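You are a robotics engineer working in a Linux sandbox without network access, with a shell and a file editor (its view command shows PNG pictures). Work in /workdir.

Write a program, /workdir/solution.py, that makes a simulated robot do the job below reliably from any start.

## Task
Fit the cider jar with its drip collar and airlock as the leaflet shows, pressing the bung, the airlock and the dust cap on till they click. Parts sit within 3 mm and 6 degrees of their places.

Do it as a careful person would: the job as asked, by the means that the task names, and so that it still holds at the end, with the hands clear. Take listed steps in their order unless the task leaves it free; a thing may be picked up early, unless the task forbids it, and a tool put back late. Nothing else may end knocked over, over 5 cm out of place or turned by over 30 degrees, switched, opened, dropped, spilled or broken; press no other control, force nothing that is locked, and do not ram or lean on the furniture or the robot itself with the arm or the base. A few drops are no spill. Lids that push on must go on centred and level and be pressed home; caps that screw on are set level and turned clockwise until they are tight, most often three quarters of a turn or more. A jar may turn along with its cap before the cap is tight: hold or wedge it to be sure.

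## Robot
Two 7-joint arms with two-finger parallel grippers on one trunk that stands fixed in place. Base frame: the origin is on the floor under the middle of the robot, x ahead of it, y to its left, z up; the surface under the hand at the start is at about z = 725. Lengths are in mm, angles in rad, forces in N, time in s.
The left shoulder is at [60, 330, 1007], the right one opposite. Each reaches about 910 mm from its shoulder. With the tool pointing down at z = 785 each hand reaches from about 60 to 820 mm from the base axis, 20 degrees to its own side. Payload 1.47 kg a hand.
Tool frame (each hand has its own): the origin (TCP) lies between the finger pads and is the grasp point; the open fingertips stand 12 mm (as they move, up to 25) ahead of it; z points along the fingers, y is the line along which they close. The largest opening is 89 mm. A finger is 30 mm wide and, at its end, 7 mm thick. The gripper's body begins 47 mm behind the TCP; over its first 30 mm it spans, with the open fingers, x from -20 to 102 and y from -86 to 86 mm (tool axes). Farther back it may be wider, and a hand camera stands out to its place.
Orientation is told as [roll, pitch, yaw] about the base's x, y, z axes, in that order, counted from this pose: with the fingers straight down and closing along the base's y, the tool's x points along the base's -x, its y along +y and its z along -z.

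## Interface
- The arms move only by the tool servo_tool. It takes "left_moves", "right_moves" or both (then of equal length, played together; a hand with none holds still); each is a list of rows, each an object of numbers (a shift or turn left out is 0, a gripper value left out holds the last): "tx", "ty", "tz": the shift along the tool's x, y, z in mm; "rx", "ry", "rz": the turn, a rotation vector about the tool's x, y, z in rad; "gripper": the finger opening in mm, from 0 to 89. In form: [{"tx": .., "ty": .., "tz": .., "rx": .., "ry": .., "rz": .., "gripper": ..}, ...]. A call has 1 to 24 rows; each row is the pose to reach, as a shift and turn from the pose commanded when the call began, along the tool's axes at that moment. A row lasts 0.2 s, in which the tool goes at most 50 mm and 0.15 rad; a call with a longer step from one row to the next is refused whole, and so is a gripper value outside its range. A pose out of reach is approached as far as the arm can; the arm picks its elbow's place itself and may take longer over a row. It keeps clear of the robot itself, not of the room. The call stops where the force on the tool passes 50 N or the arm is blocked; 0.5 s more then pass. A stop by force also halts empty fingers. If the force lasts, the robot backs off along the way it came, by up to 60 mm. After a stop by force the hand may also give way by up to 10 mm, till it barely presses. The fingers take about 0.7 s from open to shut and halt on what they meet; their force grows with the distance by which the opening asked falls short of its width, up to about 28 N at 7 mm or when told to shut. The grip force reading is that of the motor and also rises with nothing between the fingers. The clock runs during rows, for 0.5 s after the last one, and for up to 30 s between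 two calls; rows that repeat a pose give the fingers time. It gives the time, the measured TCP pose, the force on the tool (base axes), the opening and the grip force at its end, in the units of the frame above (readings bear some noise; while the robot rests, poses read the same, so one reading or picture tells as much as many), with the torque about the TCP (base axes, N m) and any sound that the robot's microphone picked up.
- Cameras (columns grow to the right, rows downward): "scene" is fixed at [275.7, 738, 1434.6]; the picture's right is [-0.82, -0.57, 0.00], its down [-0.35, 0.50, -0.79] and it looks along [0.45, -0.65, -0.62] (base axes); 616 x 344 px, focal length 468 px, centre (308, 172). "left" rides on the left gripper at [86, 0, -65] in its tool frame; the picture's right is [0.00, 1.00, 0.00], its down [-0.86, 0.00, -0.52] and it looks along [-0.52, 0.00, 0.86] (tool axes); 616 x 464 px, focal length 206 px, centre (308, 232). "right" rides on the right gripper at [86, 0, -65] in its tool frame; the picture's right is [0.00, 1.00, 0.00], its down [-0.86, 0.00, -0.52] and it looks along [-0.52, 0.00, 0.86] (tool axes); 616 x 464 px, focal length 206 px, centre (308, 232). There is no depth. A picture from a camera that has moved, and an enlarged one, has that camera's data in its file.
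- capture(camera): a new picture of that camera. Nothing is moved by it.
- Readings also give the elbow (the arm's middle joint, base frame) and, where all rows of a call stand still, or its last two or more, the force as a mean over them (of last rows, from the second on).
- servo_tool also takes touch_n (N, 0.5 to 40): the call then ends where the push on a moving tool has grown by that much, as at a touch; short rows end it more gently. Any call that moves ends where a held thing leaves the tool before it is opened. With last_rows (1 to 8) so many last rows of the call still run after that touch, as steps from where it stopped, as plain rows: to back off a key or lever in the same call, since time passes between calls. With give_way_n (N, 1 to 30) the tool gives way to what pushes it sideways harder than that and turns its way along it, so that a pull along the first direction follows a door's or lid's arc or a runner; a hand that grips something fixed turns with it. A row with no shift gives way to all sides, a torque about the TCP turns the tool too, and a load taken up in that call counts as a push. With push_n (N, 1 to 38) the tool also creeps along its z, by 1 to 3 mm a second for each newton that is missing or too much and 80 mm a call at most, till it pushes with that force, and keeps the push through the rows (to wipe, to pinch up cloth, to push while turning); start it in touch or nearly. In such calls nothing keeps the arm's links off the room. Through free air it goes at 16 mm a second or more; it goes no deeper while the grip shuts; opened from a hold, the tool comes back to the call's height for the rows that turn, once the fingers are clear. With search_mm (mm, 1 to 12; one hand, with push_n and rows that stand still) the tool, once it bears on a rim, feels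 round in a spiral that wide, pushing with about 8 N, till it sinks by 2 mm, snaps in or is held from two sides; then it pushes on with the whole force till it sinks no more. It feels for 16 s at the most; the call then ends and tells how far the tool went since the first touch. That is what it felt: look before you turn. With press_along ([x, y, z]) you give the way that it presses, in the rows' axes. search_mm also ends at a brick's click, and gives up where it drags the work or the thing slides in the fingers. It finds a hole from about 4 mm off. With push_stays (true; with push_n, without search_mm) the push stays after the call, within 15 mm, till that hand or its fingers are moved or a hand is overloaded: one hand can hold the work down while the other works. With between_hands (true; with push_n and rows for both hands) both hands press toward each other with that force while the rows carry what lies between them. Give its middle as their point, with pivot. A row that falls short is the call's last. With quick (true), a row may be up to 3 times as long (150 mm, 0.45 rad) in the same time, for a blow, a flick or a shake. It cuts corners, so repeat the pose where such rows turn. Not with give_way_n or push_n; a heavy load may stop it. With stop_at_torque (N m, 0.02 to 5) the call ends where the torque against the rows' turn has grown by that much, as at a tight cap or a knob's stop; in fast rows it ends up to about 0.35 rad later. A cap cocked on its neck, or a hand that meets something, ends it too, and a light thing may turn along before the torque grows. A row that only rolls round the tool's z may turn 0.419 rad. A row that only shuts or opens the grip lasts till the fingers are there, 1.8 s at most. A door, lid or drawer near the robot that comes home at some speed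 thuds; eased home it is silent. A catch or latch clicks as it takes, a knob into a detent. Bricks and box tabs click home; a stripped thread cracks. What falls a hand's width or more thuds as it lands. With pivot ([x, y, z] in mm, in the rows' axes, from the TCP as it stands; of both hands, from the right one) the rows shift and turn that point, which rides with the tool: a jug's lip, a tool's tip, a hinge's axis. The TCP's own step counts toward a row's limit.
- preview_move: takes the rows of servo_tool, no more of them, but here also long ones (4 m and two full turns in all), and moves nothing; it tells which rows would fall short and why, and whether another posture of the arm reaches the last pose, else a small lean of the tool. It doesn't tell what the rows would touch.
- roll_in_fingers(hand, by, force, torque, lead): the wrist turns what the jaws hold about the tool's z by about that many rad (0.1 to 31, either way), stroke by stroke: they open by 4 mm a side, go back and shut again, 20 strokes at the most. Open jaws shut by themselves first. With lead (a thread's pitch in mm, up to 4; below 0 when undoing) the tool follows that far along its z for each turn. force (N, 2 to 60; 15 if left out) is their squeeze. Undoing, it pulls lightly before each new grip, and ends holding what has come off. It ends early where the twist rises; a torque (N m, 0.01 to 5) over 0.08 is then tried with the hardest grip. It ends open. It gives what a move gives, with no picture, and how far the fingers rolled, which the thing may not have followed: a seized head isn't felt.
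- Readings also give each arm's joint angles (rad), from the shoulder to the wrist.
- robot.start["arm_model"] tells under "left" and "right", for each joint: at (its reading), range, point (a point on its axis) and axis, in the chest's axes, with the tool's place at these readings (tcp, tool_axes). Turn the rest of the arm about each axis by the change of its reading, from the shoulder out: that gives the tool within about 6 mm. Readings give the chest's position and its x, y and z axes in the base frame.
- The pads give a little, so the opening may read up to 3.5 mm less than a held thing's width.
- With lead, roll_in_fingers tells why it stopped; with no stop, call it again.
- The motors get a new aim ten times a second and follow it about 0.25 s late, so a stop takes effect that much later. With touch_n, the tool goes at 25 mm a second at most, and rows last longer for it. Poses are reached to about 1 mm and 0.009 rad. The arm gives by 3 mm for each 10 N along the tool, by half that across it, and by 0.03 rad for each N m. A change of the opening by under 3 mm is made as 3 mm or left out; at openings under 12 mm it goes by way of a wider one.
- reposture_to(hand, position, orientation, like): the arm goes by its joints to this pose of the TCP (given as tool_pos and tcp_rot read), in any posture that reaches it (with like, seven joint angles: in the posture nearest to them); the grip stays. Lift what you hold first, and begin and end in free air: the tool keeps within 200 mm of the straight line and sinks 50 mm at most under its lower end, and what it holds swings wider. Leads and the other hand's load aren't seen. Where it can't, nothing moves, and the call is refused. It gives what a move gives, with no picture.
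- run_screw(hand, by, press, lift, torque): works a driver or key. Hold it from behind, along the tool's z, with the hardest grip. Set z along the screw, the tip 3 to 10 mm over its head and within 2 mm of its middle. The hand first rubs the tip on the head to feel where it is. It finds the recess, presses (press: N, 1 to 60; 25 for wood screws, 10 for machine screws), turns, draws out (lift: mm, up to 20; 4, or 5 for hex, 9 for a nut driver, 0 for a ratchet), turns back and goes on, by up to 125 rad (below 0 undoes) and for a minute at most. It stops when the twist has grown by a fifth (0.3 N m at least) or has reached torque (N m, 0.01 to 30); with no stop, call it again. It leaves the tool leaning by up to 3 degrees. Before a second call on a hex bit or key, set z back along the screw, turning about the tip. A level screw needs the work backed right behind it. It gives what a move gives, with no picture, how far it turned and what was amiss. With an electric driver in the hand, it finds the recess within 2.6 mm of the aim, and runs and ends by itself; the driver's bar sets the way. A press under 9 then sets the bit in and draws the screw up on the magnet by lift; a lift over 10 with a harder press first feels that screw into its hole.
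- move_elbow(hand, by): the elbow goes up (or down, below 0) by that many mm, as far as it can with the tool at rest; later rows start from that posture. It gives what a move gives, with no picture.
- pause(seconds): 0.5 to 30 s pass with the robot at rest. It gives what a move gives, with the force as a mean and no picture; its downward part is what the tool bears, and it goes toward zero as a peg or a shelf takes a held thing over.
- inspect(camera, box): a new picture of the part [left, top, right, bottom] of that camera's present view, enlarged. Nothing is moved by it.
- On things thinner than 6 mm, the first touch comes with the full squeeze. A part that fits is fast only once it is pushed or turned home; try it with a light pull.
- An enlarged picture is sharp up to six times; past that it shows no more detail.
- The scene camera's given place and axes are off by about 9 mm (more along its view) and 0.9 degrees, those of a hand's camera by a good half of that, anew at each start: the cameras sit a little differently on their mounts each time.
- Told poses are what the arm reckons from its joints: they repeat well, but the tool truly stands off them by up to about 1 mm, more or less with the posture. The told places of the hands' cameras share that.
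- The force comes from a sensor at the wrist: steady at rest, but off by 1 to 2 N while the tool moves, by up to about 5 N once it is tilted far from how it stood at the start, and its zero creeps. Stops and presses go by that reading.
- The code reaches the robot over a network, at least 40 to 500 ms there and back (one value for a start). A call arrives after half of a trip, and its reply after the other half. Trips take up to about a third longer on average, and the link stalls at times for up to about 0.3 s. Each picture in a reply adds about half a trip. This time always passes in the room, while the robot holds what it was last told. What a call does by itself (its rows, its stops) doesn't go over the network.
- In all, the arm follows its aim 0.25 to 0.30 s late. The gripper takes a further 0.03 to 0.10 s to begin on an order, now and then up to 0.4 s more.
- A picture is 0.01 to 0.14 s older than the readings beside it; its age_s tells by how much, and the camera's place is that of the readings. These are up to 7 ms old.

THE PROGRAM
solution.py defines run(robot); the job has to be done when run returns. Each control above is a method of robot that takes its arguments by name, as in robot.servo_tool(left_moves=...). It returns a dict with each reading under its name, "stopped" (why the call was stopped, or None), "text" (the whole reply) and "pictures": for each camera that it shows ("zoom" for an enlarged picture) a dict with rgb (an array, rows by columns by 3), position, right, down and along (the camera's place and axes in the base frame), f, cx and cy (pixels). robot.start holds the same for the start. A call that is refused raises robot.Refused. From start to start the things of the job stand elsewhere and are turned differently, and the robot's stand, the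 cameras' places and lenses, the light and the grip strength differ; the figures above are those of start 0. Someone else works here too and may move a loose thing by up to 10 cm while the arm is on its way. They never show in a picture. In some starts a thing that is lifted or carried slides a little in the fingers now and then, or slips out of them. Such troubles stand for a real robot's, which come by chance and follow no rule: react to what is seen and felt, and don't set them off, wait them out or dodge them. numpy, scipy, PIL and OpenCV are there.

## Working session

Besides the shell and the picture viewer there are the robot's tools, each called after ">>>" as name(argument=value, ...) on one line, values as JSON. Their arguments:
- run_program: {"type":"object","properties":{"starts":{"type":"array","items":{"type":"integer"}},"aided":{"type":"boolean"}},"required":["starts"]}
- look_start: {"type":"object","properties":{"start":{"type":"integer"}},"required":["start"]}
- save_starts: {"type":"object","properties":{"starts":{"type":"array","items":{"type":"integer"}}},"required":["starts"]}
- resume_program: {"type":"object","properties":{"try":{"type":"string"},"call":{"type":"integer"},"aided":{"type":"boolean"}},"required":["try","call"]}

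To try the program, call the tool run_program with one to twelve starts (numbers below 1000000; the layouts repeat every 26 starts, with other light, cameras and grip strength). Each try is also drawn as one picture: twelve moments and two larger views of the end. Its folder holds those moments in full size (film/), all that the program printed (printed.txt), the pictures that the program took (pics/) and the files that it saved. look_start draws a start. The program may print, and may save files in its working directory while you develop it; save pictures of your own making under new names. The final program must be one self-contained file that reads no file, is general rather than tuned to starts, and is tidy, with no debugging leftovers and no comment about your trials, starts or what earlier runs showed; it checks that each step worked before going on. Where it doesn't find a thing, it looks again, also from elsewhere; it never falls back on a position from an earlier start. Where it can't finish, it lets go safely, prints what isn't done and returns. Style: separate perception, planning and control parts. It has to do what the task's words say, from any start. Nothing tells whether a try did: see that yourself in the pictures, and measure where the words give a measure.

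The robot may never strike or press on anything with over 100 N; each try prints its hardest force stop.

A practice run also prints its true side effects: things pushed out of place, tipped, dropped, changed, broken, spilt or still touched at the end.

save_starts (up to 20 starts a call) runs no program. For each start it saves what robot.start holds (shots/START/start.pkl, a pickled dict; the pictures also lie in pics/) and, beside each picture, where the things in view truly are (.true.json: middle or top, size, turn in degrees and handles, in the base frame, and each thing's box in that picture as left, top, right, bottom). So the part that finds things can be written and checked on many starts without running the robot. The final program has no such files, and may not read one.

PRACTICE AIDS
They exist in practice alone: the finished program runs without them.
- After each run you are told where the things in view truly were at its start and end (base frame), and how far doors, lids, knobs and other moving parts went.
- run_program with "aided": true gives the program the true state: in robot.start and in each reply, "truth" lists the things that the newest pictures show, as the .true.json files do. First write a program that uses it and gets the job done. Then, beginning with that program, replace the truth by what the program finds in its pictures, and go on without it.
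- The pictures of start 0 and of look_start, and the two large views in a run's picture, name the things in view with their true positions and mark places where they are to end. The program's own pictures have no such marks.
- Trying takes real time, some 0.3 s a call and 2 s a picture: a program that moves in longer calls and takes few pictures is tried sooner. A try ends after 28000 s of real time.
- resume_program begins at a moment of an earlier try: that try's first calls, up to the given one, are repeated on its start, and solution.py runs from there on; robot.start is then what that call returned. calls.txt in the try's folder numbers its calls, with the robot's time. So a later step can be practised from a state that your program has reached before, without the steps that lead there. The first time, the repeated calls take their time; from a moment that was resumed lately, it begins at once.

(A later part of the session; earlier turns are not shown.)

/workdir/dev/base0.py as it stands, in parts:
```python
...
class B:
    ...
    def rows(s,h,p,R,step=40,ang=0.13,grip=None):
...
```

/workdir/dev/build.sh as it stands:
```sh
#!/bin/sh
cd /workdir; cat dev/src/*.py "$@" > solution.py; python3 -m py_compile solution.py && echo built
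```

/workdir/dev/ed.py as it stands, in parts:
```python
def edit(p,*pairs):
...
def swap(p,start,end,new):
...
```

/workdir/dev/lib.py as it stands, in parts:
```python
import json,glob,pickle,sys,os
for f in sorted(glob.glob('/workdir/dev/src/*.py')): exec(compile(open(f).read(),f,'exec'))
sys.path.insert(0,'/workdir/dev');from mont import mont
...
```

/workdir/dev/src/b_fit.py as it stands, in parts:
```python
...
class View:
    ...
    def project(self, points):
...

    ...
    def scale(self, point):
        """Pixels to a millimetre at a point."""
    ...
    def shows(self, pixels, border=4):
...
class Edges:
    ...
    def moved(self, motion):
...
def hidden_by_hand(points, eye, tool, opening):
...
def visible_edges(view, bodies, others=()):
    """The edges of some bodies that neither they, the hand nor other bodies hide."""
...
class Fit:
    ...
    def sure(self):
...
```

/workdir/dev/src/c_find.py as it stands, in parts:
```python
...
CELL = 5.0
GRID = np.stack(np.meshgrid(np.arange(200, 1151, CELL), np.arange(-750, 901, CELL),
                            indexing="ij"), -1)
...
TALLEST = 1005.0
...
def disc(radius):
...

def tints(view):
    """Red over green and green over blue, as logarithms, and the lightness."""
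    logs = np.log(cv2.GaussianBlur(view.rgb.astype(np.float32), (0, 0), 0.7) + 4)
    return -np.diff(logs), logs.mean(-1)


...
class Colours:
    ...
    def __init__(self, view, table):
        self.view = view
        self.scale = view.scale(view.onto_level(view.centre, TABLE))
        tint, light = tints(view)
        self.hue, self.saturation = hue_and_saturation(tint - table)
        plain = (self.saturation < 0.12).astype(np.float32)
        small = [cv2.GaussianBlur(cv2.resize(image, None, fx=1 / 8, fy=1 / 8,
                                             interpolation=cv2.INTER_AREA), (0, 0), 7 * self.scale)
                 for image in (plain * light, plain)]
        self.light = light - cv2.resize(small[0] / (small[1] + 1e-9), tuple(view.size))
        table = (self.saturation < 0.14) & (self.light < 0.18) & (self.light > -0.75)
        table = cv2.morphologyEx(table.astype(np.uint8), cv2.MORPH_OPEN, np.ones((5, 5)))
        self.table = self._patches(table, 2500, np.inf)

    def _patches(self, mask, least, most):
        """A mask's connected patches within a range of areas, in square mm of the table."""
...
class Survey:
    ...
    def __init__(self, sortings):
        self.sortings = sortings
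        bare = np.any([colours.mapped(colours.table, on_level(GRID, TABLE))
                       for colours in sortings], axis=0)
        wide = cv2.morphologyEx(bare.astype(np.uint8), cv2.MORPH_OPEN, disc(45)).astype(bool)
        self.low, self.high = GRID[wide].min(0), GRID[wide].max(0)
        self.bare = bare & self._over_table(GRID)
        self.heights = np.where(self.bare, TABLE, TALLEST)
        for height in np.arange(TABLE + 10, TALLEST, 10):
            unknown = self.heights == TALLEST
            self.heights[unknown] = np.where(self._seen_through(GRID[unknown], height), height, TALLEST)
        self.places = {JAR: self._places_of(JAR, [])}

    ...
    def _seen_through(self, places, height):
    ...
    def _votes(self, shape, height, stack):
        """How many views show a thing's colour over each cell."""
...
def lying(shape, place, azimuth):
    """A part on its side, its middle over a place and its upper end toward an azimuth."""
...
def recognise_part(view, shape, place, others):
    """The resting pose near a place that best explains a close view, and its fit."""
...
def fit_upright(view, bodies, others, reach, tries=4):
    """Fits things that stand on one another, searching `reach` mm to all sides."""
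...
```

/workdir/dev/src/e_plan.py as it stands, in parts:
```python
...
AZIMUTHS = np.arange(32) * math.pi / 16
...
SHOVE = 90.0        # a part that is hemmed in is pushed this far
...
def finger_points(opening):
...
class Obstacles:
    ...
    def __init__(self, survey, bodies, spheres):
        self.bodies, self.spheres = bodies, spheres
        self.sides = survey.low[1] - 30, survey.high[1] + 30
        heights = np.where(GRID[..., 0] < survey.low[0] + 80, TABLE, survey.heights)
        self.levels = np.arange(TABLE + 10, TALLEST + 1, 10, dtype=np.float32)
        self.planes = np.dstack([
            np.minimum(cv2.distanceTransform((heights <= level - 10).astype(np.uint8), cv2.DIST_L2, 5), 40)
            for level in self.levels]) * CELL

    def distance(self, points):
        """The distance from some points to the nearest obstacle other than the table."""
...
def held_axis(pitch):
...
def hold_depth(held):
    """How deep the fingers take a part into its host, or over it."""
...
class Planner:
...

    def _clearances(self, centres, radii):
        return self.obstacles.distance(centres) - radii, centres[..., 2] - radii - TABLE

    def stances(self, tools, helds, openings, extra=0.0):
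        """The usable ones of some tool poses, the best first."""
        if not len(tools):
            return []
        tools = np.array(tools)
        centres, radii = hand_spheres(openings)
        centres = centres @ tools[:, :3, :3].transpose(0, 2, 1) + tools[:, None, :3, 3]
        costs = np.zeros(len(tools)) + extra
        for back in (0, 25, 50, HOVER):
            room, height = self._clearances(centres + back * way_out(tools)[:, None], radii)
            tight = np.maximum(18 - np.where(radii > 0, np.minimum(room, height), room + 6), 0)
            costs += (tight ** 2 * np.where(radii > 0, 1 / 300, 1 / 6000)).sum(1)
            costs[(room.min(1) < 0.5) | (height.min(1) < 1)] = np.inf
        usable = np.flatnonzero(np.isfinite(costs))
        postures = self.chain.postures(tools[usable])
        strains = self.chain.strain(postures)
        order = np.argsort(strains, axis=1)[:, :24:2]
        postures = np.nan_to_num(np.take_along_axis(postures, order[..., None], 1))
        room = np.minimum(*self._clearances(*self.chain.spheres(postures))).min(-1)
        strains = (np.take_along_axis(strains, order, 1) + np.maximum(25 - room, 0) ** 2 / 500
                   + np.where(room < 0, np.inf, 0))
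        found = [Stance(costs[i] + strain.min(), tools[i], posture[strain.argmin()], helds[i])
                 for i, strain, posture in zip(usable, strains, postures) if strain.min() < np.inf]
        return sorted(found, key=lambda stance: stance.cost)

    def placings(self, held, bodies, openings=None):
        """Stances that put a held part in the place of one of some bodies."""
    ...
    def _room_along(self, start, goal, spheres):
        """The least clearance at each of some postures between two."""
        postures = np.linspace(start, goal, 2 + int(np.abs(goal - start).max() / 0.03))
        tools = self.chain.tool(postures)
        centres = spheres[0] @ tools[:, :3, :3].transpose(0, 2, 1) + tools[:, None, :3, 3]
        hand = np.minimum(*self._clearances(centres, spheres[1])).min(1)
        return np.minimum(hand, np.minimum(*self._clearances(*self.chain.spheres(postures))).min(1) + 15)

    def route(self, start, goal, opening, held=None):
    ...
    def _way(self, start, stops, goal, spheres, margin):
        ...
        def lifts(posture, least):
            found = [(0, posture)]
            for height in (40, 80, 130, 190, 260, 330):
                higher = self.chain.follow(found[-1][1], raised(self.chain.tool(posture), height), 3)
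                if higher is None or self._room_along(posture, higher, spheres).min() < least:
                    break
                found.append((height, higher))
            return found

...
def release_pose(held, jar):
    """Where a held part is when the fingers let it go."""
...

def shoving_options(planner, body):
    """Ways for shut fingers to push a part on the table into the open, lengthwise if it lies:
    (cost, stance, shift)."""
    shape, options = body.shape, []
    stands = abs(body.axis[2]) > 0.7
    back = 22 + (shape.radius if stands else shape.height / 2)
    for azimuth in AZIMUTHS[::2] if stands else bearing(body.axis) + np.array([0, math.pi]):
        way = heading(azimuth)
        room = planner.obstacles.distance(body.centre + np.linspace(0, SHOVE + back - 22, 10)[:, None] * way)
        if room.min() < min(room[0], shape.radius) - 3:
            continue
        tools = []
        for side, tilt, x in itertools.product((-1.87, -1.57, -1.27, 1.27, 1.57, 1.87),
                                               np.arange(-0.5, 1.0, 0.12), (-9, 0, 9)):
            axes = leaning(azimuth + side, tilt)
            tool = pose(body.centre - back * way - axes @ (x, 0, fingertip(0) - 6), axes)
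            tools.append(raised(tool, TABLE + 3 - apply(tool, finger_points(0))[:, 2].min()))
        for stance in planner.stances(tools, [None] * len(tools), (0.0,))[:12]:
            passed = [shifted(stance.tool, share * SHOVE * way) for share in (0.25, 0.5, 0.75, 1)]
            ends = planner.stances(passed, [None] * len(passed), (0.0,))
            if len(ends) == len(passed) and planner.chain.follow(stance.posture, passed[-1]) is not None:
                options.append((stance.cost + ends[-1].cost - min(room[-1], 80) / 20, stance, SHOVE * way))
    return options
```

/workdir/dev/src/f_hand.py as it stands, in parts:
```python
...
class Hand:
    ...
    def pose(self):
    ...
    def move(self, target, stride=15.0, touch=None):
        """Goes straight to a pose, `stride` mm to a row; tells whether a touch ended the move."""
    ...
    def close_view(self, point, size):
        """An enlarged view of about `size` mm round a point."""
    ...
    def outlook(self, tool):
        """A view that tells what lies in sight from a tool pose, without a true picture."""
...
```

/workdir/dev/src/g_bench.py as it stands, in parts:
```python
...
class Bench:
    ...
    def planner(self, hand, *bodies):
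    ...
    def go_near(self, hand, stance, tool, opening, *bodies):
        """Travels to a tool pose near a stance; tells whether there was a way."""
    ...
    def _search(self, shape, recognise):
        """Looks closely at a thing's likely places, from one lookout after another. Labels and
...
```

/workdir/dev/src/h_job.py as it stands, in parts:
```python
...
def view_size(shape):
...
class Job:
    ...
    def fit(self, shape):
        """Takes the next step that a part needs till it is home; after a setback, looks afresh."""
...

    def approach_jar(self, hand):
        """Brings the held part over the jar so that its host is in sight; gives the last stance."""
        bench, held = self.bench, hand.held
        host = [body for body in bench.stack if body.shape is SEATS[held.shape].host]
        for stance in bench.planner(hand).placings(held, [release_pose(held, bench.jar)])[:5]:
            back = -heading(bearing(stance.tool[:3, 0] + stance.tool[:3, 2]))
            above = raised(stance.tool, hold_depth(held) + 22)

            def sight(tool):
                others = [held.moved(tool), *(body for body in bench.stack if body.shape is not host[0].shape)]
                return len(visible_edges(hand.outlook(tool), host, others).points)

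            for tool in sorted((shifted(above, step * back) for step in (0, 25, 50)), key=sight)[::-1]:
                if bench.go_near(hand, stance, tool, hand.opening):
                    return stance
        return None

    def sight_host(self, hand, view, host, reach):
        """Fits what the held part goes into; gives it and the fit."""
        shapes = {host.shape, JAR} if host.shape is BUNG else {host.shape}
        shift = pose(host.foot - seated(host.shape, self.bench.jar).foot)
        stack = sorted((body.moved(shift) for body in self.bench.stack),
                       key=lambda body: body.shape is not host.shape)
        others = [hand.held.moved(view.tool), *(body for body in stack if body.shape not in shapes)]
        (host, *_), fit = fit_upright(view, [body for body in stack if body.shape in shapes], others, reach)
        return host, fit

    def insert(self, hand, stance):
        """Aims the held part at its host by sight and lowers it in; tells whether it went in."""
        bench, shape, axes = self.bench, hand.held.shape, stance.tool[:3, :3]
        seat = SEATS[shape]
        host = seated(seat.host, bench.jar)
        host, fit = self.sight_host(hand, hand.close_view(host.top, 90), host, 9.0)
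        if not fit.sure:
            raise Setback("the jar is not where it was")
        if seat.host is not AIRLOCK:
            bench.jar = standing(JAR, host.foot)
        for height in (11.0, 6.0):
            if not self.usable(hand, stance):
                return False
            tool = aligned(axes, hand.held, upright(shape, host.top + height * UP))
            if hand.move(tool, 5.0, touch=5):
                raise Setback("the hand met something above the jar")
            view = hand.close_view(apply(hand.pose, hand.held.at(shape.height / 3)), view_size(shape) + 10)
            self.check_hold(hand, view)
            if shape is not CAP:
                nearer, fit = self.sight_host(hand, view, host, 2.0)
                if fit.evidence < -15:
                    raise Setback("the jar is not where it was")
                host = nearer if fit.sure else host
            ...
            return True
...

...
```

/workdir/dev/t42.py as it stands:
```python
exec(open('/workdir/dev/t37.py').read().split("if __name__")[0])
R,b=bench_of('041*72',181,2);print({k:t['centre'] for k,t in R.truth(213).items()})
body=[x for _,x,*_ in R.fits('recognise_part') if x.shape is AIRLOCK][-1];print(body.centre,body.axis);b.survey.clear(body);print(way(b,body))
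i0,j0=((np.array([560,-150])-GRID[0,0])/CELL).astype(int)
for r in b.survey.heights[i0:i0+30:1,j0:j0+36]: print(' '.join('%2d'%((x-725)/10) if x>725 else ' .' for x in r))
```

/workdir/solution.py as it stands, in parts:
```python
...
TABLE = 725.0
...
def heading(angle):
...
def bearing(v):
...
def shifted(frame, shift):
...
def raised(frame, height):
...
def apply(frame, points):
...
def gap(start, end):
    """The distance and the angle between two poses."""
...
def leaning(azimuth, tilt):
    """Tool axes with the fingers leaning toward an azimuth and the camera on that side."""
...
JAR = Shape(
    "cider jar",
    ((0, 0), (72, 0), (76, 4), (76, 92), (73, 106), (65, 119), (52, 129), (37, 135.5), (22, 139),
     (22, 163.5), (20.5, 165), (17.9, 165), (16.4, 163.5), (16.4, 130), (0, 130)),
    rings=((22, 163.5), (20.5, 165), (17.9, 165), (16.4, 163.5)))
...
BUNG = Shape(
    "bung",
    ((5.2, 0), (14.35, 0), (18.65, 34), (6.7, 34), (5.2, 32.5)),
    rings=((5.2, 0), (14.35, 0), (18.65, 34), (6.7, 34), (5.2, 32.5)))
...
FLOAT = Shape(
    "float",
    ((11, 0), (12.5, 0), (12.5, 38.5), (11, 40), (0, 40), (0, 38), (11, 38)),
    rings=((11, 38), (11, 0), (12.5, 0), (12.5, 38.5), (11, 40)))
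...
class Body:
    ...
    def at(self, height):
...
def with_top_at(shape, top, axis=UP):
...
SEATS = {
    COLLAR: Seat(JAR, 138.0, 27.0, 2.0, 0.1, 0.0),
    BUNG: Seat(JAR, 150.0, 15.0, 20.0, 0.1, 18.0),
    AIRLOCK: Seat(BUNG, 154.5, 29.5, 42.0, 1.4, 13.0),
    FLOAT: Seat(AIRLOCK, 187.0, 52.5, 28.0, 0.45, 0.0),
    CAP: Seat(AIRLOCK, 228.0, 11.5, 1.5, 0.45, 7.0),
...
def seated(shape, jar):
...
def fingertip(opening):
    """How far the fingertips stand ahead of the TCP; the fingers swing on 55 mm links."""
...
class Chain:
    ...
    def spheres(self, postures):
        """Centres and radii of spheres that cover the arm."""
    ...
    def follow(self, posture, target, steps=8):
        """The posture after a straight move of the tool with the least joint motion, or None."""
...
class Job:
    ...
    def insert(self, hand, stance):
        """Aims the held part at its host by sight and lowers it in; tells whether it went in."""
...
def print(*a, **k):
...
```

```bash
cd /workdir; python3 - <<'EOF'
import sys; sys.path.insert(0,'/workdir/dev'); from ed import *
edit('e_plan.py',("if room.min() < min(room[0], shape.radius) - 3:","if room.min() < min(room[0], shape.radius) - 6:"))
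EOF
OMP_NUM_THREADS=1 python3 dev/t42.py | head -3; dev/build.sh; awk 'length>100 {print FILENAME": "FNR": "length}' dev/src/*.py | wc -l; awk 'length>100 {print FILENAME":"FNR": "$0}' dev/src/*.py | cut -c9-; grep -n -B3 '^# =====' solution.py | grep -v '^[0-9]*.# ' | head -60
```

```text
{'cider jar': [723.0, 385.0, 807.0], 'drip collar': [724.0, 385.0, 871.0], 'float': [589.0, -118.0, 745.0], 'bung': [723.0, 385.0, 892.0], 'airlock': [630.0, -50.0, 744.0], 'dust cap': [592.0, -237.0, 732.0]}
[630.63 -50.64 743.5 ] [-0.04 -1.    0.  ]
('shove', 'l', np.float64(-1.6), 0.34)
built
28
b_fit.py:143:     seen = view.shows(view.project(points)) & ~hidden_by_hand(points, view.eye, view.tool, view.opening)
b_fit.py:275:             flow = self.twists[:, None, :3] + np.cross(self.twists[:, None, 3:], edges.points - pivot)
b_fit.py:276:             rows.append(((view.project(edges.points + 1e-3 * flow) - pixels) * normals).sum(-1).T * 1e3)
b_fit.py:300:         points = (np.linspace(start, end, count) + (0, opening / 2, fingertip(opening))) * (1, side, 1)
c_find.py:126:             self.heights[unknown] = np.where(self._seen_through(GRID[unknown], height), height, TALLEST)
c_find.py:142:             self.heights[(distance < 70) & self.bare & (self._votes(shape, 18.0, stack) > 0)] = height
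c_find.py:152:         solid = cv2.morphologyEx((self.heights > TABLE).astype(np.uint8), cv2.MORPH_OPEN, disc(CELL))
c_find.py:218:     """A body moved along the line of sight, in which a fit is least sure, till it is on the table."""
e_plan.py:65:             np.minimum(cv2.distanceTransform((heights <= level - 10).astype(np.uint8), cv2.DIST_L2, 5), 40)
e_plan.py:132:     """The tool pose that puts a held part in the place of a body, from one of the sides round it."""
e_plan.py:156:     return opening, [with_top_at(shape, (-15.0 * (pitch > 0), 0, fingertip(opening)), held_axis(pitch))
e_plan.py:258:         return np.minimum(hand, np.minimum(*self._clearances(*self.chain.spheres(postures))).min(1) + 15)
e_plan.py:271:         margins = [min(margin, self._room_along(end, end, spheres).min() - 4) for end in (start, goal)]
e_plan.py:276:                 higher = self.chain.follow(found[-1][1], raised(self.chain.tool(posture), height), 3)
e_plan.py:324:     return [lying(shape, place, azimuth).moved(lift) for place in places for azimuth in AZIMUTHS[::2]]
e_plan.py:349:         room = planner.obstacles.distance(body.centre + np.linspace(0, SHOVE + back - 22, 10)[:, None] * way)
e_plan.py:361:             if len(ends) == len(passed) and planner.chain.follow(stance.posture, passed[-1]) is not None:
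e_plan.py:362:                 options.append((stance.cost + ends[-1].cost - min(room[-1], 80) / 20, stance, SHOVE * way))
f_hand.py:155:         if shape is FLOAT:      # it falls the last bit, and more truly from fingers that barely part
f_hand.py:179:         half = whole.size / height * np.clip(size * whole.scale(point) / 2, height / 14, height / 2 - 1)
g_bench.py:45:         route = self.survey and self.planner(hand).route(hand.posture, goal, hand.opening, hand.held)
g_bench.py:106:         return self._search(shape, lambda view, place: recognise_part(view, shape, place, self.stack))
h_job.py:174:                 others = [held.moved(tool), *(body for body in bench.stack if body.shape is not host[0].shape)]
h_job.py:177:             for tool in sorted((shifted(above, step * back) for step in (0, 25, 50)), key=sight)[::-1]:
h_job.py:189:         (host, *_), fit = fit_upright(view, [body for body in stack if body.shape in shapes], others, reach)
h_job.py:208:             view = hand.close_view(apply(hand.pose, hand.held.at(shape.height / 3)), view_size(shape) + 10)
h_job.py:227:         return (gap(stance.tool, tool)[1] < 0.25 and hand.chain.follow(hand.posture, tool) is not None
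h_job.py:311:                     hand.move(raised(tool, 12), 5.0, touch=5) or hand.move(raised(tool, -17), 2.0, touch=3)
16-import numpy as np
17-from scipy.spatial.transform import Rotation
18-
--
288-CAMERA = pose((86, 0, -65), np.array([[0, 1, 0], [-0.8564, 0, -0.5163], [-0.5163, 0, 0.8564]]).T)
289-
290-
--
609-    return mount, fit
610-
611-
--
924-    (body,), fit = fit_bodies([view], [body], freedoms, others)
925-    return body, fit
926-
--
1034-        reached = gap(self.tool(posture), target)[0] < 0.5 and np.isfinite(self.strain(posture))
1035-        return posture if reached else None
1036-
--
1400-
1401-
1402-
--
1593-        return fit.support > 0.55
1594-
1595-
--
1736-        return (fit.sure and fit.support > LEAST_SUPPORT[body.shape]
1737-                and colour_share(view, self.tints[hand], body, self.stack) > 0.35)
1738-
```

```bash
cd /workdir; cp -r dev/src dev/src_before_tidy; cat > /tmp/e.py <<'EOF'
import sys,glob; sys.path.insert(0,'/workdir/dev'); from ed import *
edit('b_fit.py',
("""    seen = view.shows(view.project(points)) & ~hidden_by_hand(points, view.eye, view.tool, view.opening)
""","""    seen = view.shows(view.project(points))
    seen &= ~hidden_by_hand(points, view.eye, view.tool, view.opening)
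"""),
("""            flow = self.twists[:, None, :3] + np.cross(self.twists[:, None, 3:], edges.points - pivot)
            rows.append(((view.project(edges.points + 1e-3 * flow) - pixels) * normals).sum(-1).T * 1e3)
""","""            twists = self.twists[:, None]
            flow = twists[..., :3] + np.cross(twists[..., 3:], edges.points - pivot)
            slopes = (view.project(edges.points + 1e-3 * flow) - pixels) * 1e3
            rows.append((slopes * normals).sum(-1).T)
"""),
("""        points = (np.linspace(start, end, count) + (0, opening / 2, fingertip(opening))) * (1, side, 1)
""","""        points = np.linspace(start, end, count) + (0, opening / 2, fingertip(opening))
        points[:, 1] *= side
"""))
edit('c_find.py',
("""            self.heights[unknown] = np.where(self._seen_through(GRID[unknown], height), height, TALLEST)
""","""            free = self._seen_through(GRID[unknown], height)
            self.heights[unknown] = np.where(free, height, TALLEST)
"""),
("""            self.heights[(distance < 70) & self.bare & (self._votes(shape, 18.0, stack) > 0)] = height
""","""            glassy = self.bare & (self._votes(shape, 18.0, stack) > 0)
            self.heights[(distance < 70) & glassy] = height
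"""),
("""        solid = cv2.morphologyEx((self.heights > TABLE).astype(np.uint8), cv2.MORPH_OPEN, disc(CELL))
        self.heights[(distance < 25) & (solid == 0)] = TABLE
""","""        self.heights[(distance < 25) & ~opened(self.heights > TABLE, disc(CELL))] = TABLE
"""),
("""        wide = cv2.morphologyEx(bare.astype(np.uint8), cv2.MORPH_OPEN, disc(45)).astype(bool)
""","""        wide = opened(bare, disc(45))
"""),
("""        table = (self.saturation < 0.14) & (self.light < 0.18) & (self.light > -0.75)
        table = cv2.morphologyEx(table.astype(np.uint8), cv2.MORPH_OPEN, np.ones((5, 5)))
        self.table = self._patches(table, 2500, np.inf)
""","""        bare = (self.saturation < 0.14) & (self.light < 0.18) & (self.light > -0.75)
        self.table = self._patches(opened(bare, np.ones((5, 5))), 2500, np.inf)
"""),
("""def tints(view):
""","""def opened(mask, kernel):
    \"\"\"A mask without its parts that are thinner than a kernel.\"\"\"
    return cv2.morphologyEx(mask.astype(np.uint8), cv2.MORPH_OPEN, kernel).astype(bool)


def tints(view):
"""),
('''"""A body moved along the line of sight, in which a fit is least sure, till it is on the table."""''',
 '''"""A body moved onto the table along the line of sight, in which a fit is least sure."""'''))
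edit('e_plan.py',
("""        self.planes = np.dstack([
            np.minimum(cv2.distanceTransform((heights <= level - 10).astype(np.uint8), cv2.DIST_L2, 5), 40)
            for level in self.levels]) * CELL
""","""        free = [(heights <= level - 10).astype(np.uint8) for level in self.levels]
        cells = np.dstack([cv2.distanceTransform(plane, cv2.DIST_L2, 5) for plane in free])
        self.planes = np.minimum(cells, 40) * CELL
"""),
('''"""The tool pose that puts a held part in the place of a body, from one of the sides round it."""''',
 '''"""The tool pose that puts a held part in the place of a body, from one side of it."""'''),
("""    return opening, [with_top_at(shape, (-15.0 * (pitch > 0), 0, fingertip(opening)), held_axis(pitch))
                     for pitch in (0.0, 0.5, 0.9)]
""","""    return opening, [with_top_at(shape, (x, 0, fingertip(opening)), held_axis(pitch))
                     for x, pitch in ((0.0, 0.0), (-15.0, 0.5), (-15.0, 0.9))]
"""),
("""        hand = np.minimum(*self._clearances(centres, spheres[1])).min(1)
        return np.minimum(hand, np.minimum(*self._clearances(*self.chain.spheres(postures))).min(1) + 15)
""","""        hand = self._room(centres, spheres[1])
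        return np.minimum(hand, self._room(*self.chain.spheres(postures)) + 15)
"""),
("""        room = np.minimum(*self._clearances(*self.chain.spheres(postures))).min(-1)
""","""        room = self._room(*self.chain.spheres(postures))
"""),
("""    def _clearances(self, centres, radii):
        return self.obstacles.distance(centres) - radii, centres[..., 2] - radii - TABLE
""","""    def _clearances(self, centres, radii):
        \"\"\"How far some spheres are from the obstacles, and from the table.\"\"\"
        return self.obstacles.distance(centres) - radii, centres[..., 2] - radii - TABLE

    def _room(self, centres, radii):
        return np.minimum(*self._clearances(centres, radii)).min(-1)
"""),
("""        margins = [min(margin, self._room_along(end, end, spheres).min() - 4) for end in (start, goal)]
""","""        margins = [min(margin, self._room_along(end, end, spheres).min() - 4)
                   for end in (start, goal)]
"""),
("""            found = [(0, posture)]
            for height in (40, 80, 130, 190, 260, 330):
                higher = self.chain.follow(found[-1][1], raised(self.chain.tool(posture), height), 3)
""","""            found, tool = [(0, posture)], self.chain.tool(posture)
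            for height in (40, 80, 130, 190, 260, 330):
                higher = self.chain.follow(found[-1][1], raised(tool, height), 3)
"""),
("""    return [lying(shape, place, azimuth).moved(lift) for place in places for azimuth in AZIMUTHS[::2]]
""","""    return [lying(shape, place, azimuth).moved(lift)
            for place in places for azimuth in AZIMUTHS[::2]]
"""))
swap('e_plan.py','def shoving_options(',None,'''def shoving_tools(contact, azimuth):
    """Poses for shut fingers that skim the table at a place, their backs toward an azimuth."""
    tools = []
    for side, tilt, x in itertools.product((-1.87, -1.57, -1.27, 1.27, 1.57, 1.87),
                                           np.arange(-0.5, 1.0, 0.12), (-9, 0, 9)):
        axes = leaning(azimuth + side, tilt)
        tool = pose(contact - axes @ (x, 0, fingertip(0) - 6), axes)
        tools.append(raised(tool, TABLE + 3 - apply(tool, finger_points(0))[:, 2].min()))
    return tools


def shoving_options(planner, body):
    """Ways for shut fingers to push a part on the table into the open, lengthwise if it lies:
    (cost, stance, shift)."""
    shape, options = body.shape, []
    stands = abs(body.axis[2]) > 0.7
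    half = shape.radius if stands else shape.height / 2
    for azimuth in AZIMUTHS[::2] if stands else bearing(body.axis) + np.array([0, math.pi]):
        way = heading(azimuth)
        lane = planner.obstacles.distance(body.centre + np.linspace(0, (SHOVE + half) * way, 10))
        if lane.min() < min(lane[0], shape.radius) - 6:
            continue
        tools = shoving_tools(body.centre - (half + 22) * way, azimuth)
        for stance in planner.stances(tools, [None] * len(tools), (0.0,))[:12]:
            passed = [shifted(stance.tool, share * SHOVE * way) for share in (0.25, 0.5, 0.75, 1)]
            ends = planner.stances(passed, [None] * len(passed), (0.0,))
            reached = planner.chain.follow(stance.posture, passed[-1]) is not None
            if reached and len(ends) == len(passed):
                cost = stance.cost + ends[-1].cost - min(lane[-1], 80) / 20
                options.append((cost, stance, SHOVE * way))
    return options
''')
edit('f_hand.py',
("""        if shape is FLOAT:      # it falls the last bit, and more truly from fingers that barely part
""","""        if shape is FLOAT:      # it falls the last bit, and straighter if the fingers barely part
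"""),
("""        half = whole.size / height * np.clip(size * whole.scale(point) / 2, height / 14, height / 2 - 1)
""","""        rows = np.clip(size * whole.scale(point), height / 7, height - 2)
        half = whole.size / height * rows / 2
"""))
edit('g_bench.py',
("""        route = self.survey and self.planner(hand).route(hand.posture, goal, hand.opening, hand.held)
""","""        route = None
        if self.survey:
            route = self.planner(hand).route(hand.posture, goal, hand.opening, hand.held)
"""),
("""        return self._search(shape, lambda view, place: recognise_part(view, shape, place, self.stack))
""","""        stack = self.stack
        return self._search(shape, lambda view, place: recognise_part(view, shape, place, stack))
"""))
swap('h_job.py','    def approach_jar(','    def insert(','''    def approach_jar(self, hand):
        """Brings the held part over the jar so that its host is in sight; gives the last stance."""
        bench, held = self.bench, hand.held
        host = seated(SEATS[held.shape].host, bench.jar)
        others = [body for body in bench.stack if body.shape is not host.shape]

        def sight(tool):
            edges = visible_edges(hand.outlook(tool), [host], [held.moved(tool), *others])
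            return len(edges.points)

        for stance in bench.planner(hand).placings(held, [release_pose(held, bench.jar)])[:5]:
            back = -heading(bearing(stance.tool[:3, 0] + stance.tool[:3, 2]))
            above = raised(stance.tool, hold_depth(held) + 22)
            tools = [shifted(above, step * back) for step in (0, 25, 50)]
            for tool in sorted(tools, key=sight)[::-1]:
                if bench.go_near(hand, stance, tool, hand.opening):
                    return stance
        return None

    def sight_host(self, hand, view, host, reach):
        """Fits what the held part goes into; gives it and the fit."""
        shapes = {host.shape, JAR} if host.shape is BUNG else {host.shape}
        shift = pose(host.foot - seated(host.shape, self.bench.jar).foot)
        stack = sorted((body.moved(shift) for body in self.bench.stack),
                       key=lambda body: body.shape is not host.shape)
        sought = [body for body in stack if body.shape in shapes]
        others = [hand.held.moved(view.tool), *(body for body in stack if body.shape not in shapes)]
        (host, *_), fit = fit_upright(view, sought, others, reach)
        return host, fit

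''')
edit('h_job.py',
("""            view = hand.close_view(apply(hand.pose, hand.held.at(shape.height / 3)), view_size(shape) + 10)
""","""            low_end = apply(hand.pose, hand.held.at(shape.height / 3))
            view = hand.close_view(low_end, view_size(shape) + 10)
"""),
("""        return (gap(stance.tool, tool)[1] < 0.25 and hand.chain.follow(hand.posture, tool) is not None
""","""        return (gap(stance.tool, tool)[1] < 0.25
                and hand.chain.follow(hand.posture, tool) is not None
"""),
("""                    hand.move(raised(tool, 12), 5.0, touch=5) or hand.move(raised(tool, -17), 2.0, touch=3)
""","""                    if not hand.move(raised(tool, 12), 5.0, touch=5):
                        hand.move(raised(tool, -17), 2.0, touch=3)
"""))
fs=sorted(glob.glob('/workdir/dev/src/*.py'))
for f in fs:
    s=open(f).read().strip('\n')+'\n'
    open(f,'w').write(s+('' if f==fs[-1] else '\n\n'))
EOF
python3 /tmp/e.py; dev/build.sh; awk 'length>100 {print FILENAME":"FNR": "$0}' solution.py; OMP_NUM_THREADS=1 python3 dev/t42.py | head -3; wc -l solution.py
python3 - <<'EOF'
import ast,re,collections
s=open('/workdir/solution.py').read();t=ast.parse(s)
names=[n.name for n in ast.walk(t) if isinstance(n,(ast.FunctionDef,ast.ClassDef))]+[x.id for n in t.body if isinstance(n,ast.Assign) for x in n.targets if isinstance(x,ast.Name)]
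for n in set(names):
    c=len(re.findall(r'\b'+n+r'\b',s))
    if c<2: print('unused',n)
print([k for k,v in collections.Counter(n.name for n in t.body if isinstance(n,(ast.FunctionDef,ast.ClassDef))).items() if v>1])
for m in ('contextlib','copy','itertools','math','re','cv2'): print(m,len(re.findall(r'\b'+m+r'\.',s)))
print(re.findall(r'.*(?:truth|open\(|pickle|trial|start \d).*',s))
EOF
```

```text
built
{'cider jar': [723.0, 385.0, 807.0], 'drip collar': [724.0, 385.0, 871.0], 'float': [589.0, -118.0, 745.0], 'bung': [723.0, 385.0, 892.0], 'airlock': [630.0, -50.0, 744.0], 'dust cap': [592.0, -237.0, 732.0]}
[630.63 -50.64 743.5 ] [-0.04 -1.    0.  ]
('shove', 'l', np.float64(-1.6), 0.34)
2092 solution.py
unused __getitem__
[]
contextlib 1
copy 1
itertools 8
math 37
re 1
cv2 32
[]
```

>>> run_program(starts=[1040,1041,1042,1043,1044,1045,1046,1047,1048,1049,1050,1051], aided=false)

```text
start 1040: the program ran to its end; ended at 409 s after 297 calls; force stops 0; side effects: none; picture: runs/042_start1040/film.png
truly, at the start (base frame, mm): cider jar middle [676.0, 97.0, 807.0], turned -148.0 degrees; drip collar middle [602.0, 302.0, 733.0], turned 111.0 degrees; float middle [673.0, -53.0, 745.0], turned -167.0 degrees; bung middle [474.0, 170.0, 742.0], turned 153.0 degrees; airlock middle [808.0, -71.0, 743.0], turned -52.0 degrees; dust cap middle [521.0, -38.0, 732.0], turned 164.0 degrees
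truly, at the end (base frame, mm): cider jar middle [676.0, 97.0, 807.0], turned -148.0 degrees; drip collar middle [677.0, 96.0, 871.0], turned 89.0 degrees; float middle [677.0, 97.0, 932.0], turned -144.0 degrees; bung middle [676.0, 97.0, 892.0], turned 153.0 degrees; airlock middle [676.0, 97.0, 922.0], turned -147.0 degrees; dust cap middle [676.0, 97.0, 960.0], turned 164.0 degrees
All parts are fitted.

start 1041: the program ran to its end; ended at 415 s after 290 calls; force stops 0; side effects: none; picture: runs/042_start1041/film.png
truly, at the start (base frame, mm): cider jar middle [644.0, 212.0, 807.0], turned 99.0 degrees; drip collar middle [713.0, 380.0, 733.0], turned 141.0 degrees; float middle [543.0, 84.0, 745.0], turned 51.0 degrees; bung middle [620.0, 380.0, 742.0], turned 159.0 degrees; airlock middle [845.0, 178.0, 743.0], turned 3.0 degrees; dust cap middle [645.0, -163.0, 732.0], turned 24.0 degrees
truly, at the end (base frame, mm): cider jar middle [644.0, 212.0, 807.0], turned 99.0 degrees; drip collar middle [645.0, 211.0, 871.0], turned 129.0 degrees; float middle [643.0, 208.0, 932.0], turned 53.0 degrees; bung middle [644.0, 212.0, 892.0], turned 143.0 degrees; airlock middle [644.0, 212.0, 922.0], turned -77.0 degrees; dust cap middle [644.0, 212.0, 960.0], turned 59.0 degrees
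bung: it is not where it was
All parts are fitted.

start 1042: the program ran to its end; ended at 378 s after 267 calls; force stops 0; side effects: none; picture: runs/042_start1042/film.png
truly, at the start (base frame, mm): cider jar middle [694.0, 135.0, 807.0], turned -89.0 degrees; drip collar middle [828.0, 378.0, 733.0], turned -22.0 degrees; float middle [656.0, 280.0, 745.0], turned 27.0 degrees; bung middle [720.0, 359.0, 742.0], turned 178.0 degrees; airlock middle [500.0, 198.0, 743.0], turned 114.0 degrees; dust cap middle [824.0, 186.0, 732.0], turned 130.0 degrees
truly, at the end (base frame, mm): cider jar middle [694.0, 135.0, 807.0], turned -89.0 degrees; drip collar middle [694.0, 135.0, 871.0], turned -33.0 degrees; float middle [694.0, 135.0, 932.0], turned 28.0 degrees; bung middle [694.0, 135.0, 892.0], turned 178.0 degrees; airlock middle [694.0, 135.0, 922.0], turned 159.0 degrees; dust cap middle [694.0, 135.0, 960.0], turned -173.0 degrees
All parts are fitted.

start 1043: the program ran to its end; ended at 372 s after 244 calls; force stops 0; side effects: none; picture: runs/042_start1043/film.png
truly, at the start (base frame, mm): cider jar middle [614.0, 153.0, 807.0], turned 143.0 degrees; drip collar middle [778.0, 345.0, 733.0], turned -169.0 degrees; float middle [841.0, 197.0, 745.0], turned 129.0 degrees; bung middle [672.0, 321.0, 742.0], turned 2.0 degrees; airlock middle [782.0, 265.0, 743.0], turned 4.0 degrees; dust cap middle [562.0, -135.0, 732.0], turned -3.0 degrees
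truly, at the end (base frame, mm): cider jar middle [614.0, 153.0, 807.0], turned 143.0 degrees; drip collar middle [614.0, 154.0, 871.0], turned 113.0 degrees; float middle [614.0, 154.0, 932.0], turned 119.0 degrees; bung middle [614.0, 153.0, 892.0], turned -21.0 degrees; airlock middle [614.0, 153.0, 922.0], turned 134.0 degrees; dust cap middle [614.0, 153.0, 960.0], turned 20.0 degrees
All parts are fitted.

start 1044: the program ran to its end; ended at 545 s after 360 calls; force stops 0; side effects: none; picture: runs/042_start1044/film.png
truly, at the start (base frame, mm): cider jar middle [574.0, 118.0, 807.0], turned 101.0 degrees; drip collar middle [656.0, 299.0, 733.0], turned 95.0 degrees; float middle [547.0, -35.0, 745.0], turned -20.0 degrees; bung middle [716.0, 48.0, 742.0], turned -105.0 degrees; airlock middle [833.0, 52.0, 743.0], turned -47.0 degrees; dust cap middle [494.0, -207.0, 732.0], turned 77.0 degrees; airlock holder middle [690.0, -140.0, 739.0], turned -90.0 degrees
truly, at the end (base frame, mm): cider jar middle [574.0, 118.0, 807.0], turned 101.0 degrees; drip collar middle [574.0, 118.0, 871.0], turned 72.0 degrees; float middle [573.0, 119.0, 932.0], turned -20.0 degrees; bung middle [574.0, 118.0, 892.0], turned -117.0 degrees; airlock middle [574.0, 118.0, 922.0], turned 10.0 degrees; dust cap middle [574.0, 118.0, 960.0], turned 113.0 degrees
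airlock: it left the fingers
airlock: it left the fingers
All parts are fitted.

start 1045: the program ran to its end; ended at 425 s after 305 calls; force stops 0; side effects: none; picture: runs/042_start1045/film.png
truly, at the start (base frame, mm): cider jar middle [657.0, 174.0, 807.0], turned -87.0 degrees; drip collar middle [729.0, 495.0, 733.0], turned 57.0 degrees; float middle [507.0, 54.0, 745.0], turned 16.0 degrees; bung middle [707.0, 356.0, 742.0], turned -89.0 degrees; airlock middle [798.0, -51.0, 743.0], turned -64.0 degrees; dust cap middle [599.0, 26.0, 732.0], turned -175.0 degrees
truly, at the end (base frame, mm): cider jar middle [657.0, 174.0, 807.0], turned -87.0 degrees; drip collar middle [658.0, 174.0, 871.0], turned 34.0 degrees; float middle [657.0, 174.0, 932.0], turned 47.0 degrees; bung middle [657.0, 174.0, 892.0], turned -145.0 degrees; airlock middle [657.0, 174.0, 922.0], turned -100.0 degrees; dust cap middle [657.0, 174.0, 960.0], turned -175.0 degrees
dust cap: it is not where it was
All parts are fitted.

start 1046: the program ran to its end; ended at 470 s after 252 calls; force stops 0; side effects: none; picture: runs/042_start1046/film.png
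truly, at the start (base frame, mm): cider jar middle [503.0, 208.0, 807.0], turned -35.0 degrees; drip collar middle [695.0, 376.0, 733.0], turned -25.0 degrees; float middle [614.0, -56.0, 745.0], turned -10.0 degrees; bung middle [645.0, 241.0, 742.0], turned -6.0 degrees; airlock middle [587.0, -245.0, 743.0], turned 88.0 degrees; dust cap middle [781.0, -91.0, 732.0], turned 24.0 degrees
truly, at the end (base frame, mm): cider jar middle [503.0, 208.0, 807.0], turned -35.0 degrees; drip collar middle [503.0, 208.0, 871.0], turned -35.0 degrees; float middle [503.0, 209.0, 932.0], turned 2.0 degrees; bung middle [503.0, 208.0, 892.0], turned 42.0 degrees; airlock middle [503.0, 208.0, 922.0], turned -134.0 degrees; dust cap middle [503.0, 208.0, 960.0], turned 103.0 degrees
All parts are fitted.

start 1047: the program ran to its end; ended at 404 s after 258 calls; force stops 0; side effects: none; picture: runs/042_start1047/film.png
truly, at the start (base frame, mm): cider jar middle [569.0, -33.0, 807.0], turned -119.0 degrees; drip collar middle [559.0, 252.0, 733.0], turned -131.0 degrees; float middle [617.0, -190.0, 745.0], turned 29.0 degrees; bung middle [845.0, 188.0, 742.0], turned -130.0 degrees; airlock middle [651.0, 157.0, 743.0], turned -73.0 degrees; dust cap middle [835.0, -21.0, 732.0], turned 5.0 degrees
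truly, at the end (base frame, mm): cider jar middle [569.0, -33.0, 807.0], turned -119.0 degrees; drip collar middle [570.0, -33.0, 871.0], turned -154.0 degrees; float middle [569.0, -33.0, 932.0], turned 63.0 degrees; bung middle [569.0, -33.0, 892.0], turned -151.0 degrees; airlock middle [569.0, -33.0, 922.0], turned 159.0 degrees; dust cap middle [569.0, -33.0, 960.0], turned 15.0 degrees
All parts are fitted.

start 1048: the program ran to its end; ended at 12 s after 6 calls; force stops 0; side effects: none; picture: runs/042_start1048/film.png
truly, at the start (base frame, mm): cider jar middle [599.0, 141.0, 807.0], turned 135.0 degrees; drip collar middle [764.0, 547.0, 733.0], turned -169.0 degrees; float middle [669.0, 349.0, 745.0], turned 159.0 degrees; bung middle [754.0, 338.0, 742.0], turned 135.0 degrees; airlock middle [663.0, -41.0, 743.0], turned -175.0 degrees; dust cap middle [771.0, -133.0, 732.0], turned 84.0 degrees
truly, at the end (base frame, mm): cider jar middle [599.0, 141.0, 807.0], turned 135.0 degrees; drip collar middle [764.0, 547.0, 733.0], turned -169.0 degrees; float middle [669.0, 349.0, 745.0], turned 159.0 degrees; bung middle [754.0, 338.0, 742.0], turned 135.0 degrees; airlock middle [663.0, -41.0, 743.0], turned -175.0 degrees; dust cap middle [771.0, -133.0, 732.0], turned 84.0 degrees
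Stopped: stopped (right hand): the arm was blocked (forearm on something outside); the commanded pose is now the measured one
Not fitted: drip collar, bung, airlock, float, dust cap.

start 1049: the program ran to its end; ended at 371 s after 244 calls; force stops 0; side effects: none; picture: runs/042_start1049/film.png
truly, at the start (base frame, mm): cider jar middle [545.0, 86.0, 807.0], turned -153.0 degrees; drip collar middle [635.0, 367.0, 733.0], turned 136.0 degrees; float middle [640.0, -99.0, 745.0], turned -158.0 degrees; bung middle [731.0, 44.0, 742.0], turned 161.0 degrees; airlock middle [547.0, -71.0, 743.0], turned 19.0 degrees; dust cap middle [619.0, -252.0, 732.0], turned -12.0 degrees
truly, at the end (base frame, mm): cider jar middle [545.0, 86.0, 807.0], turned -153.0 degrees; drip collar middle [545.0, 86.0, 871.0], turned 116.0 degrees; float middle [544.0, 87.0, 932.0], turned -154.0 degrees; bung middle [545.0, 86.0, 892.0], turned 161.0 degrees; airlock middle [545.0, 86.0, 922.0], turned 158.0 degrees; dust cap middle [545.0, 86.0, 960.0], turned 23.0 degrees
All parts are fitted.

start 1050: the program ran to its end; ended at 379 s after 247 calls; force stops 0; side effects: none; picture: runs/042_start1050/film.png
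truly, at the start (base frame, mm): cider jar middle [628.0, 194.0, 807.0], turned -80.0 degrees; drip collar middle [620.0, 481.0, 733.0], turned -37.0 degrees; float middle [599.0, 20.0, 745.0], turned 92.0 degrees; bung middle [678.0, 357.0, 742.0], turned -143.0 degrees; airlock middle [813.0, 190.0, 743.0], turned -110.0 degrees; dust cap middle [499.0, -14.0, 732.0], turned -177.0 degrees
truly, at the end (base frame, mm): cider jar middle [628.0, 194.0, 807.0], turned -80.0 degrees; drip collar middle [629.0, 194.0, 871.0], turned -62.0 degrees; float middle [629.0, 194.0, 932.0], turned 115.0 degrees; bung middle [628.0, 194.0, 892.0], turned -153.0 degrees; airlock middle [628.0, 194.0, 922.0], turned -147.0 degrees; dust cap middle [628.0, 194.0, 960.0], turned -155.0 degrees
All parts are fitted.

start 1051: the program ran to its end; ended at 1097 s after 638 calls; force stops 0; side effects: none; picture: runs/042_start1051/film.png
truly, at the start (base frame, mm): cider jar middle [485.0, 127.0, 807.0], turned -32.0 degrees; drip collar middle [652.0, 340.0, 733.0], turned -133.0 degrees; float middle [632.0, -87.0, 745.0], turned 164.0 degrees; bung middle [656.0, 85.0, 742.0], turned 98.0 degrees; airlock middle [831.0, -36.0, 743.0], turned -138.0 degrees; dust cap middle [623.0, -202.0, 732.0], turned -119.0 degrees; airlock holder middle [740.0, -140.0, 739.0], turned -90.0 degrees
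truly, at the end (base frame, mm): cider jar middle [485.0, 127.0, 807.0], turned -32.0 degrees; drip collar middle [486.0, 127.0, 871.0], turned -164.0 degrees; float middle [632.0, -87.0, 745.0], turned 164.0 degrees; bung middle [485.0, 127.0, 892.0], turned 109.0 degrees; airlock middle [772.0, -74.0, 752.0], turned 40.0 degrees; dust cap middle [623.0, -202.0, 732.0], turned -119.0 degrees
airlock: it left the fingers
airlock: it was not found
airlock: it was not found
airlock: it was not found
airlock: it was not found
airlock: it was not found
airlock: it was not found
airlock: it was not found
Not fitted: airlock, float, dust cap.
```

```bash
cd /workdir; cat runs/042_start1048/calls.txt | cut -c1-400; cat runs/042_start1048/printed.txt; ls runs/042_start1048 runs/042_start1048/film runs/042_start1048/pics
```

```text
1 1.8 s servo_tool
2 3.7 s reposture_to
3 5.5 s reposture_to
4 7.4 s reposture_to
5 9.2 s reposture_to
6 11.3 s reposture_to
Stopped: stopped (right hand): the arm was blocked (forearm on something outside); the commanded pose is now the measured one
Not fitted: drip collar, bung, airlock, float, dust cap.
runs/042_start1048:
calls.txt
film
film.png
pics
printed.txt
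solution.py

runs/042_start1048/film:
00_0s.png
01_0s.png
02_6s.png
03_6s.png
04_6s.png
05_6s.png
06_11s.png
07_11s.png
08_11s.png
09_11s.png
10_12s.png
11_12s.png

runs/042_start1048/pics:
000_left.json
000_left.png
000_right.json
000_right.png
000_scene.json
000_scene.png
```

View /workdir/runs/042_start1048/film.png

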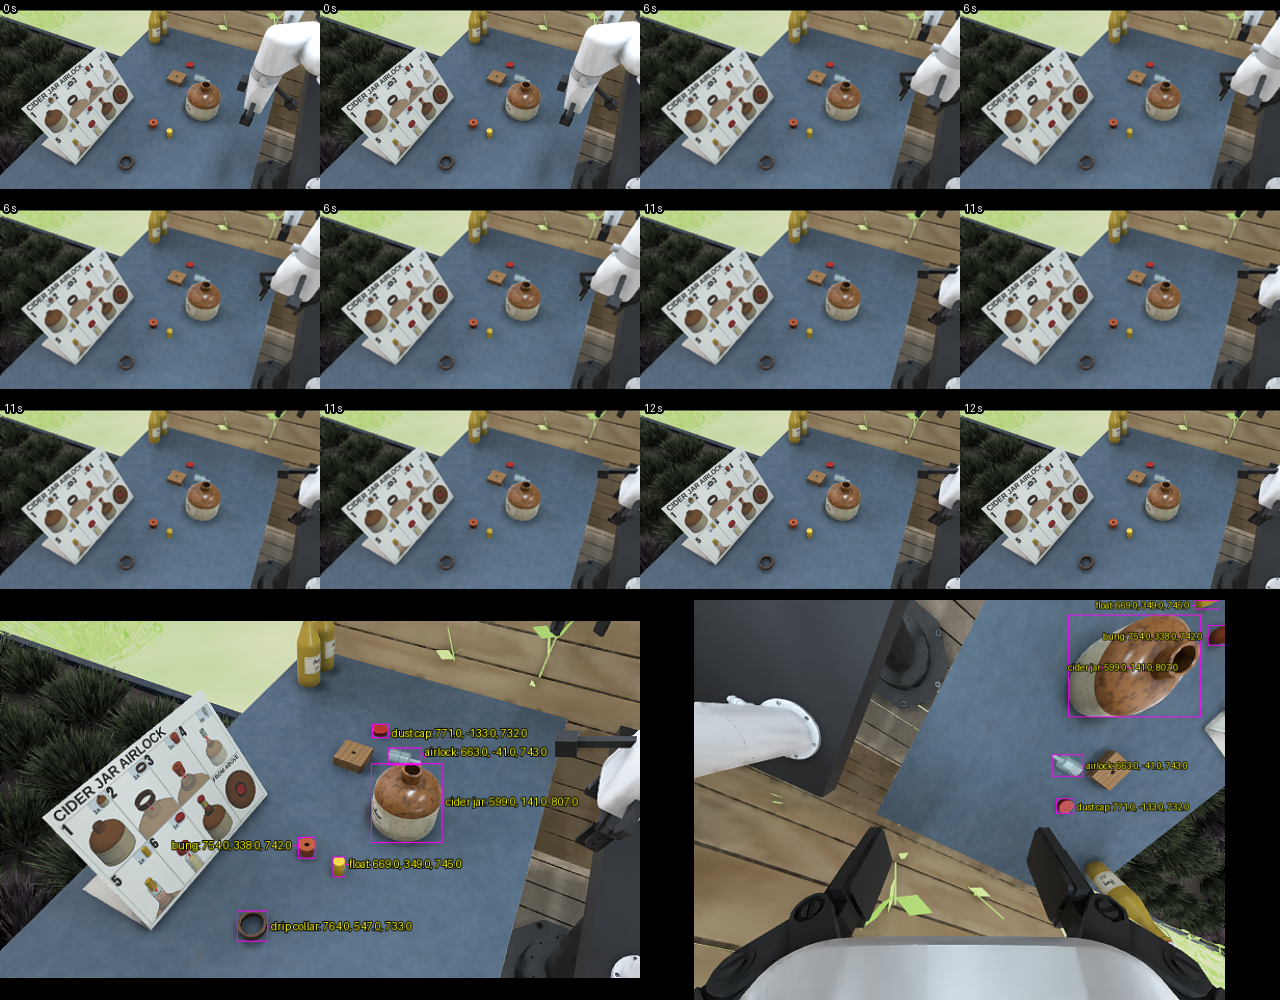

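View /workdir/runs/042_start1051/film.png

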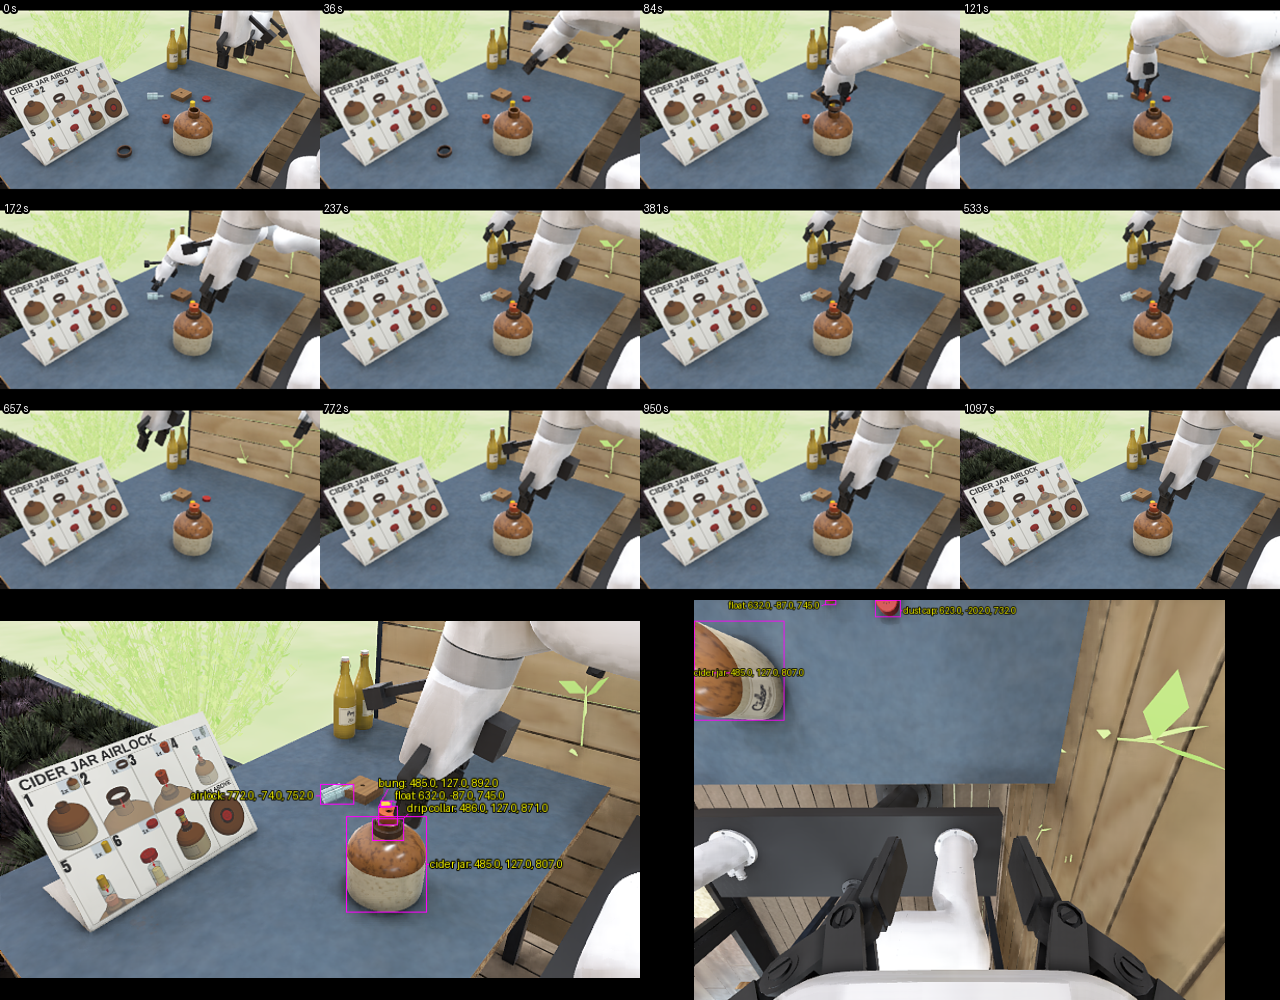

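>>> save_starts(starts=[1048])

```text
shots/1048: start.pkl, pics/000_scene.true.json, pics/000_right.true.json, pics/000_left.true.json
```

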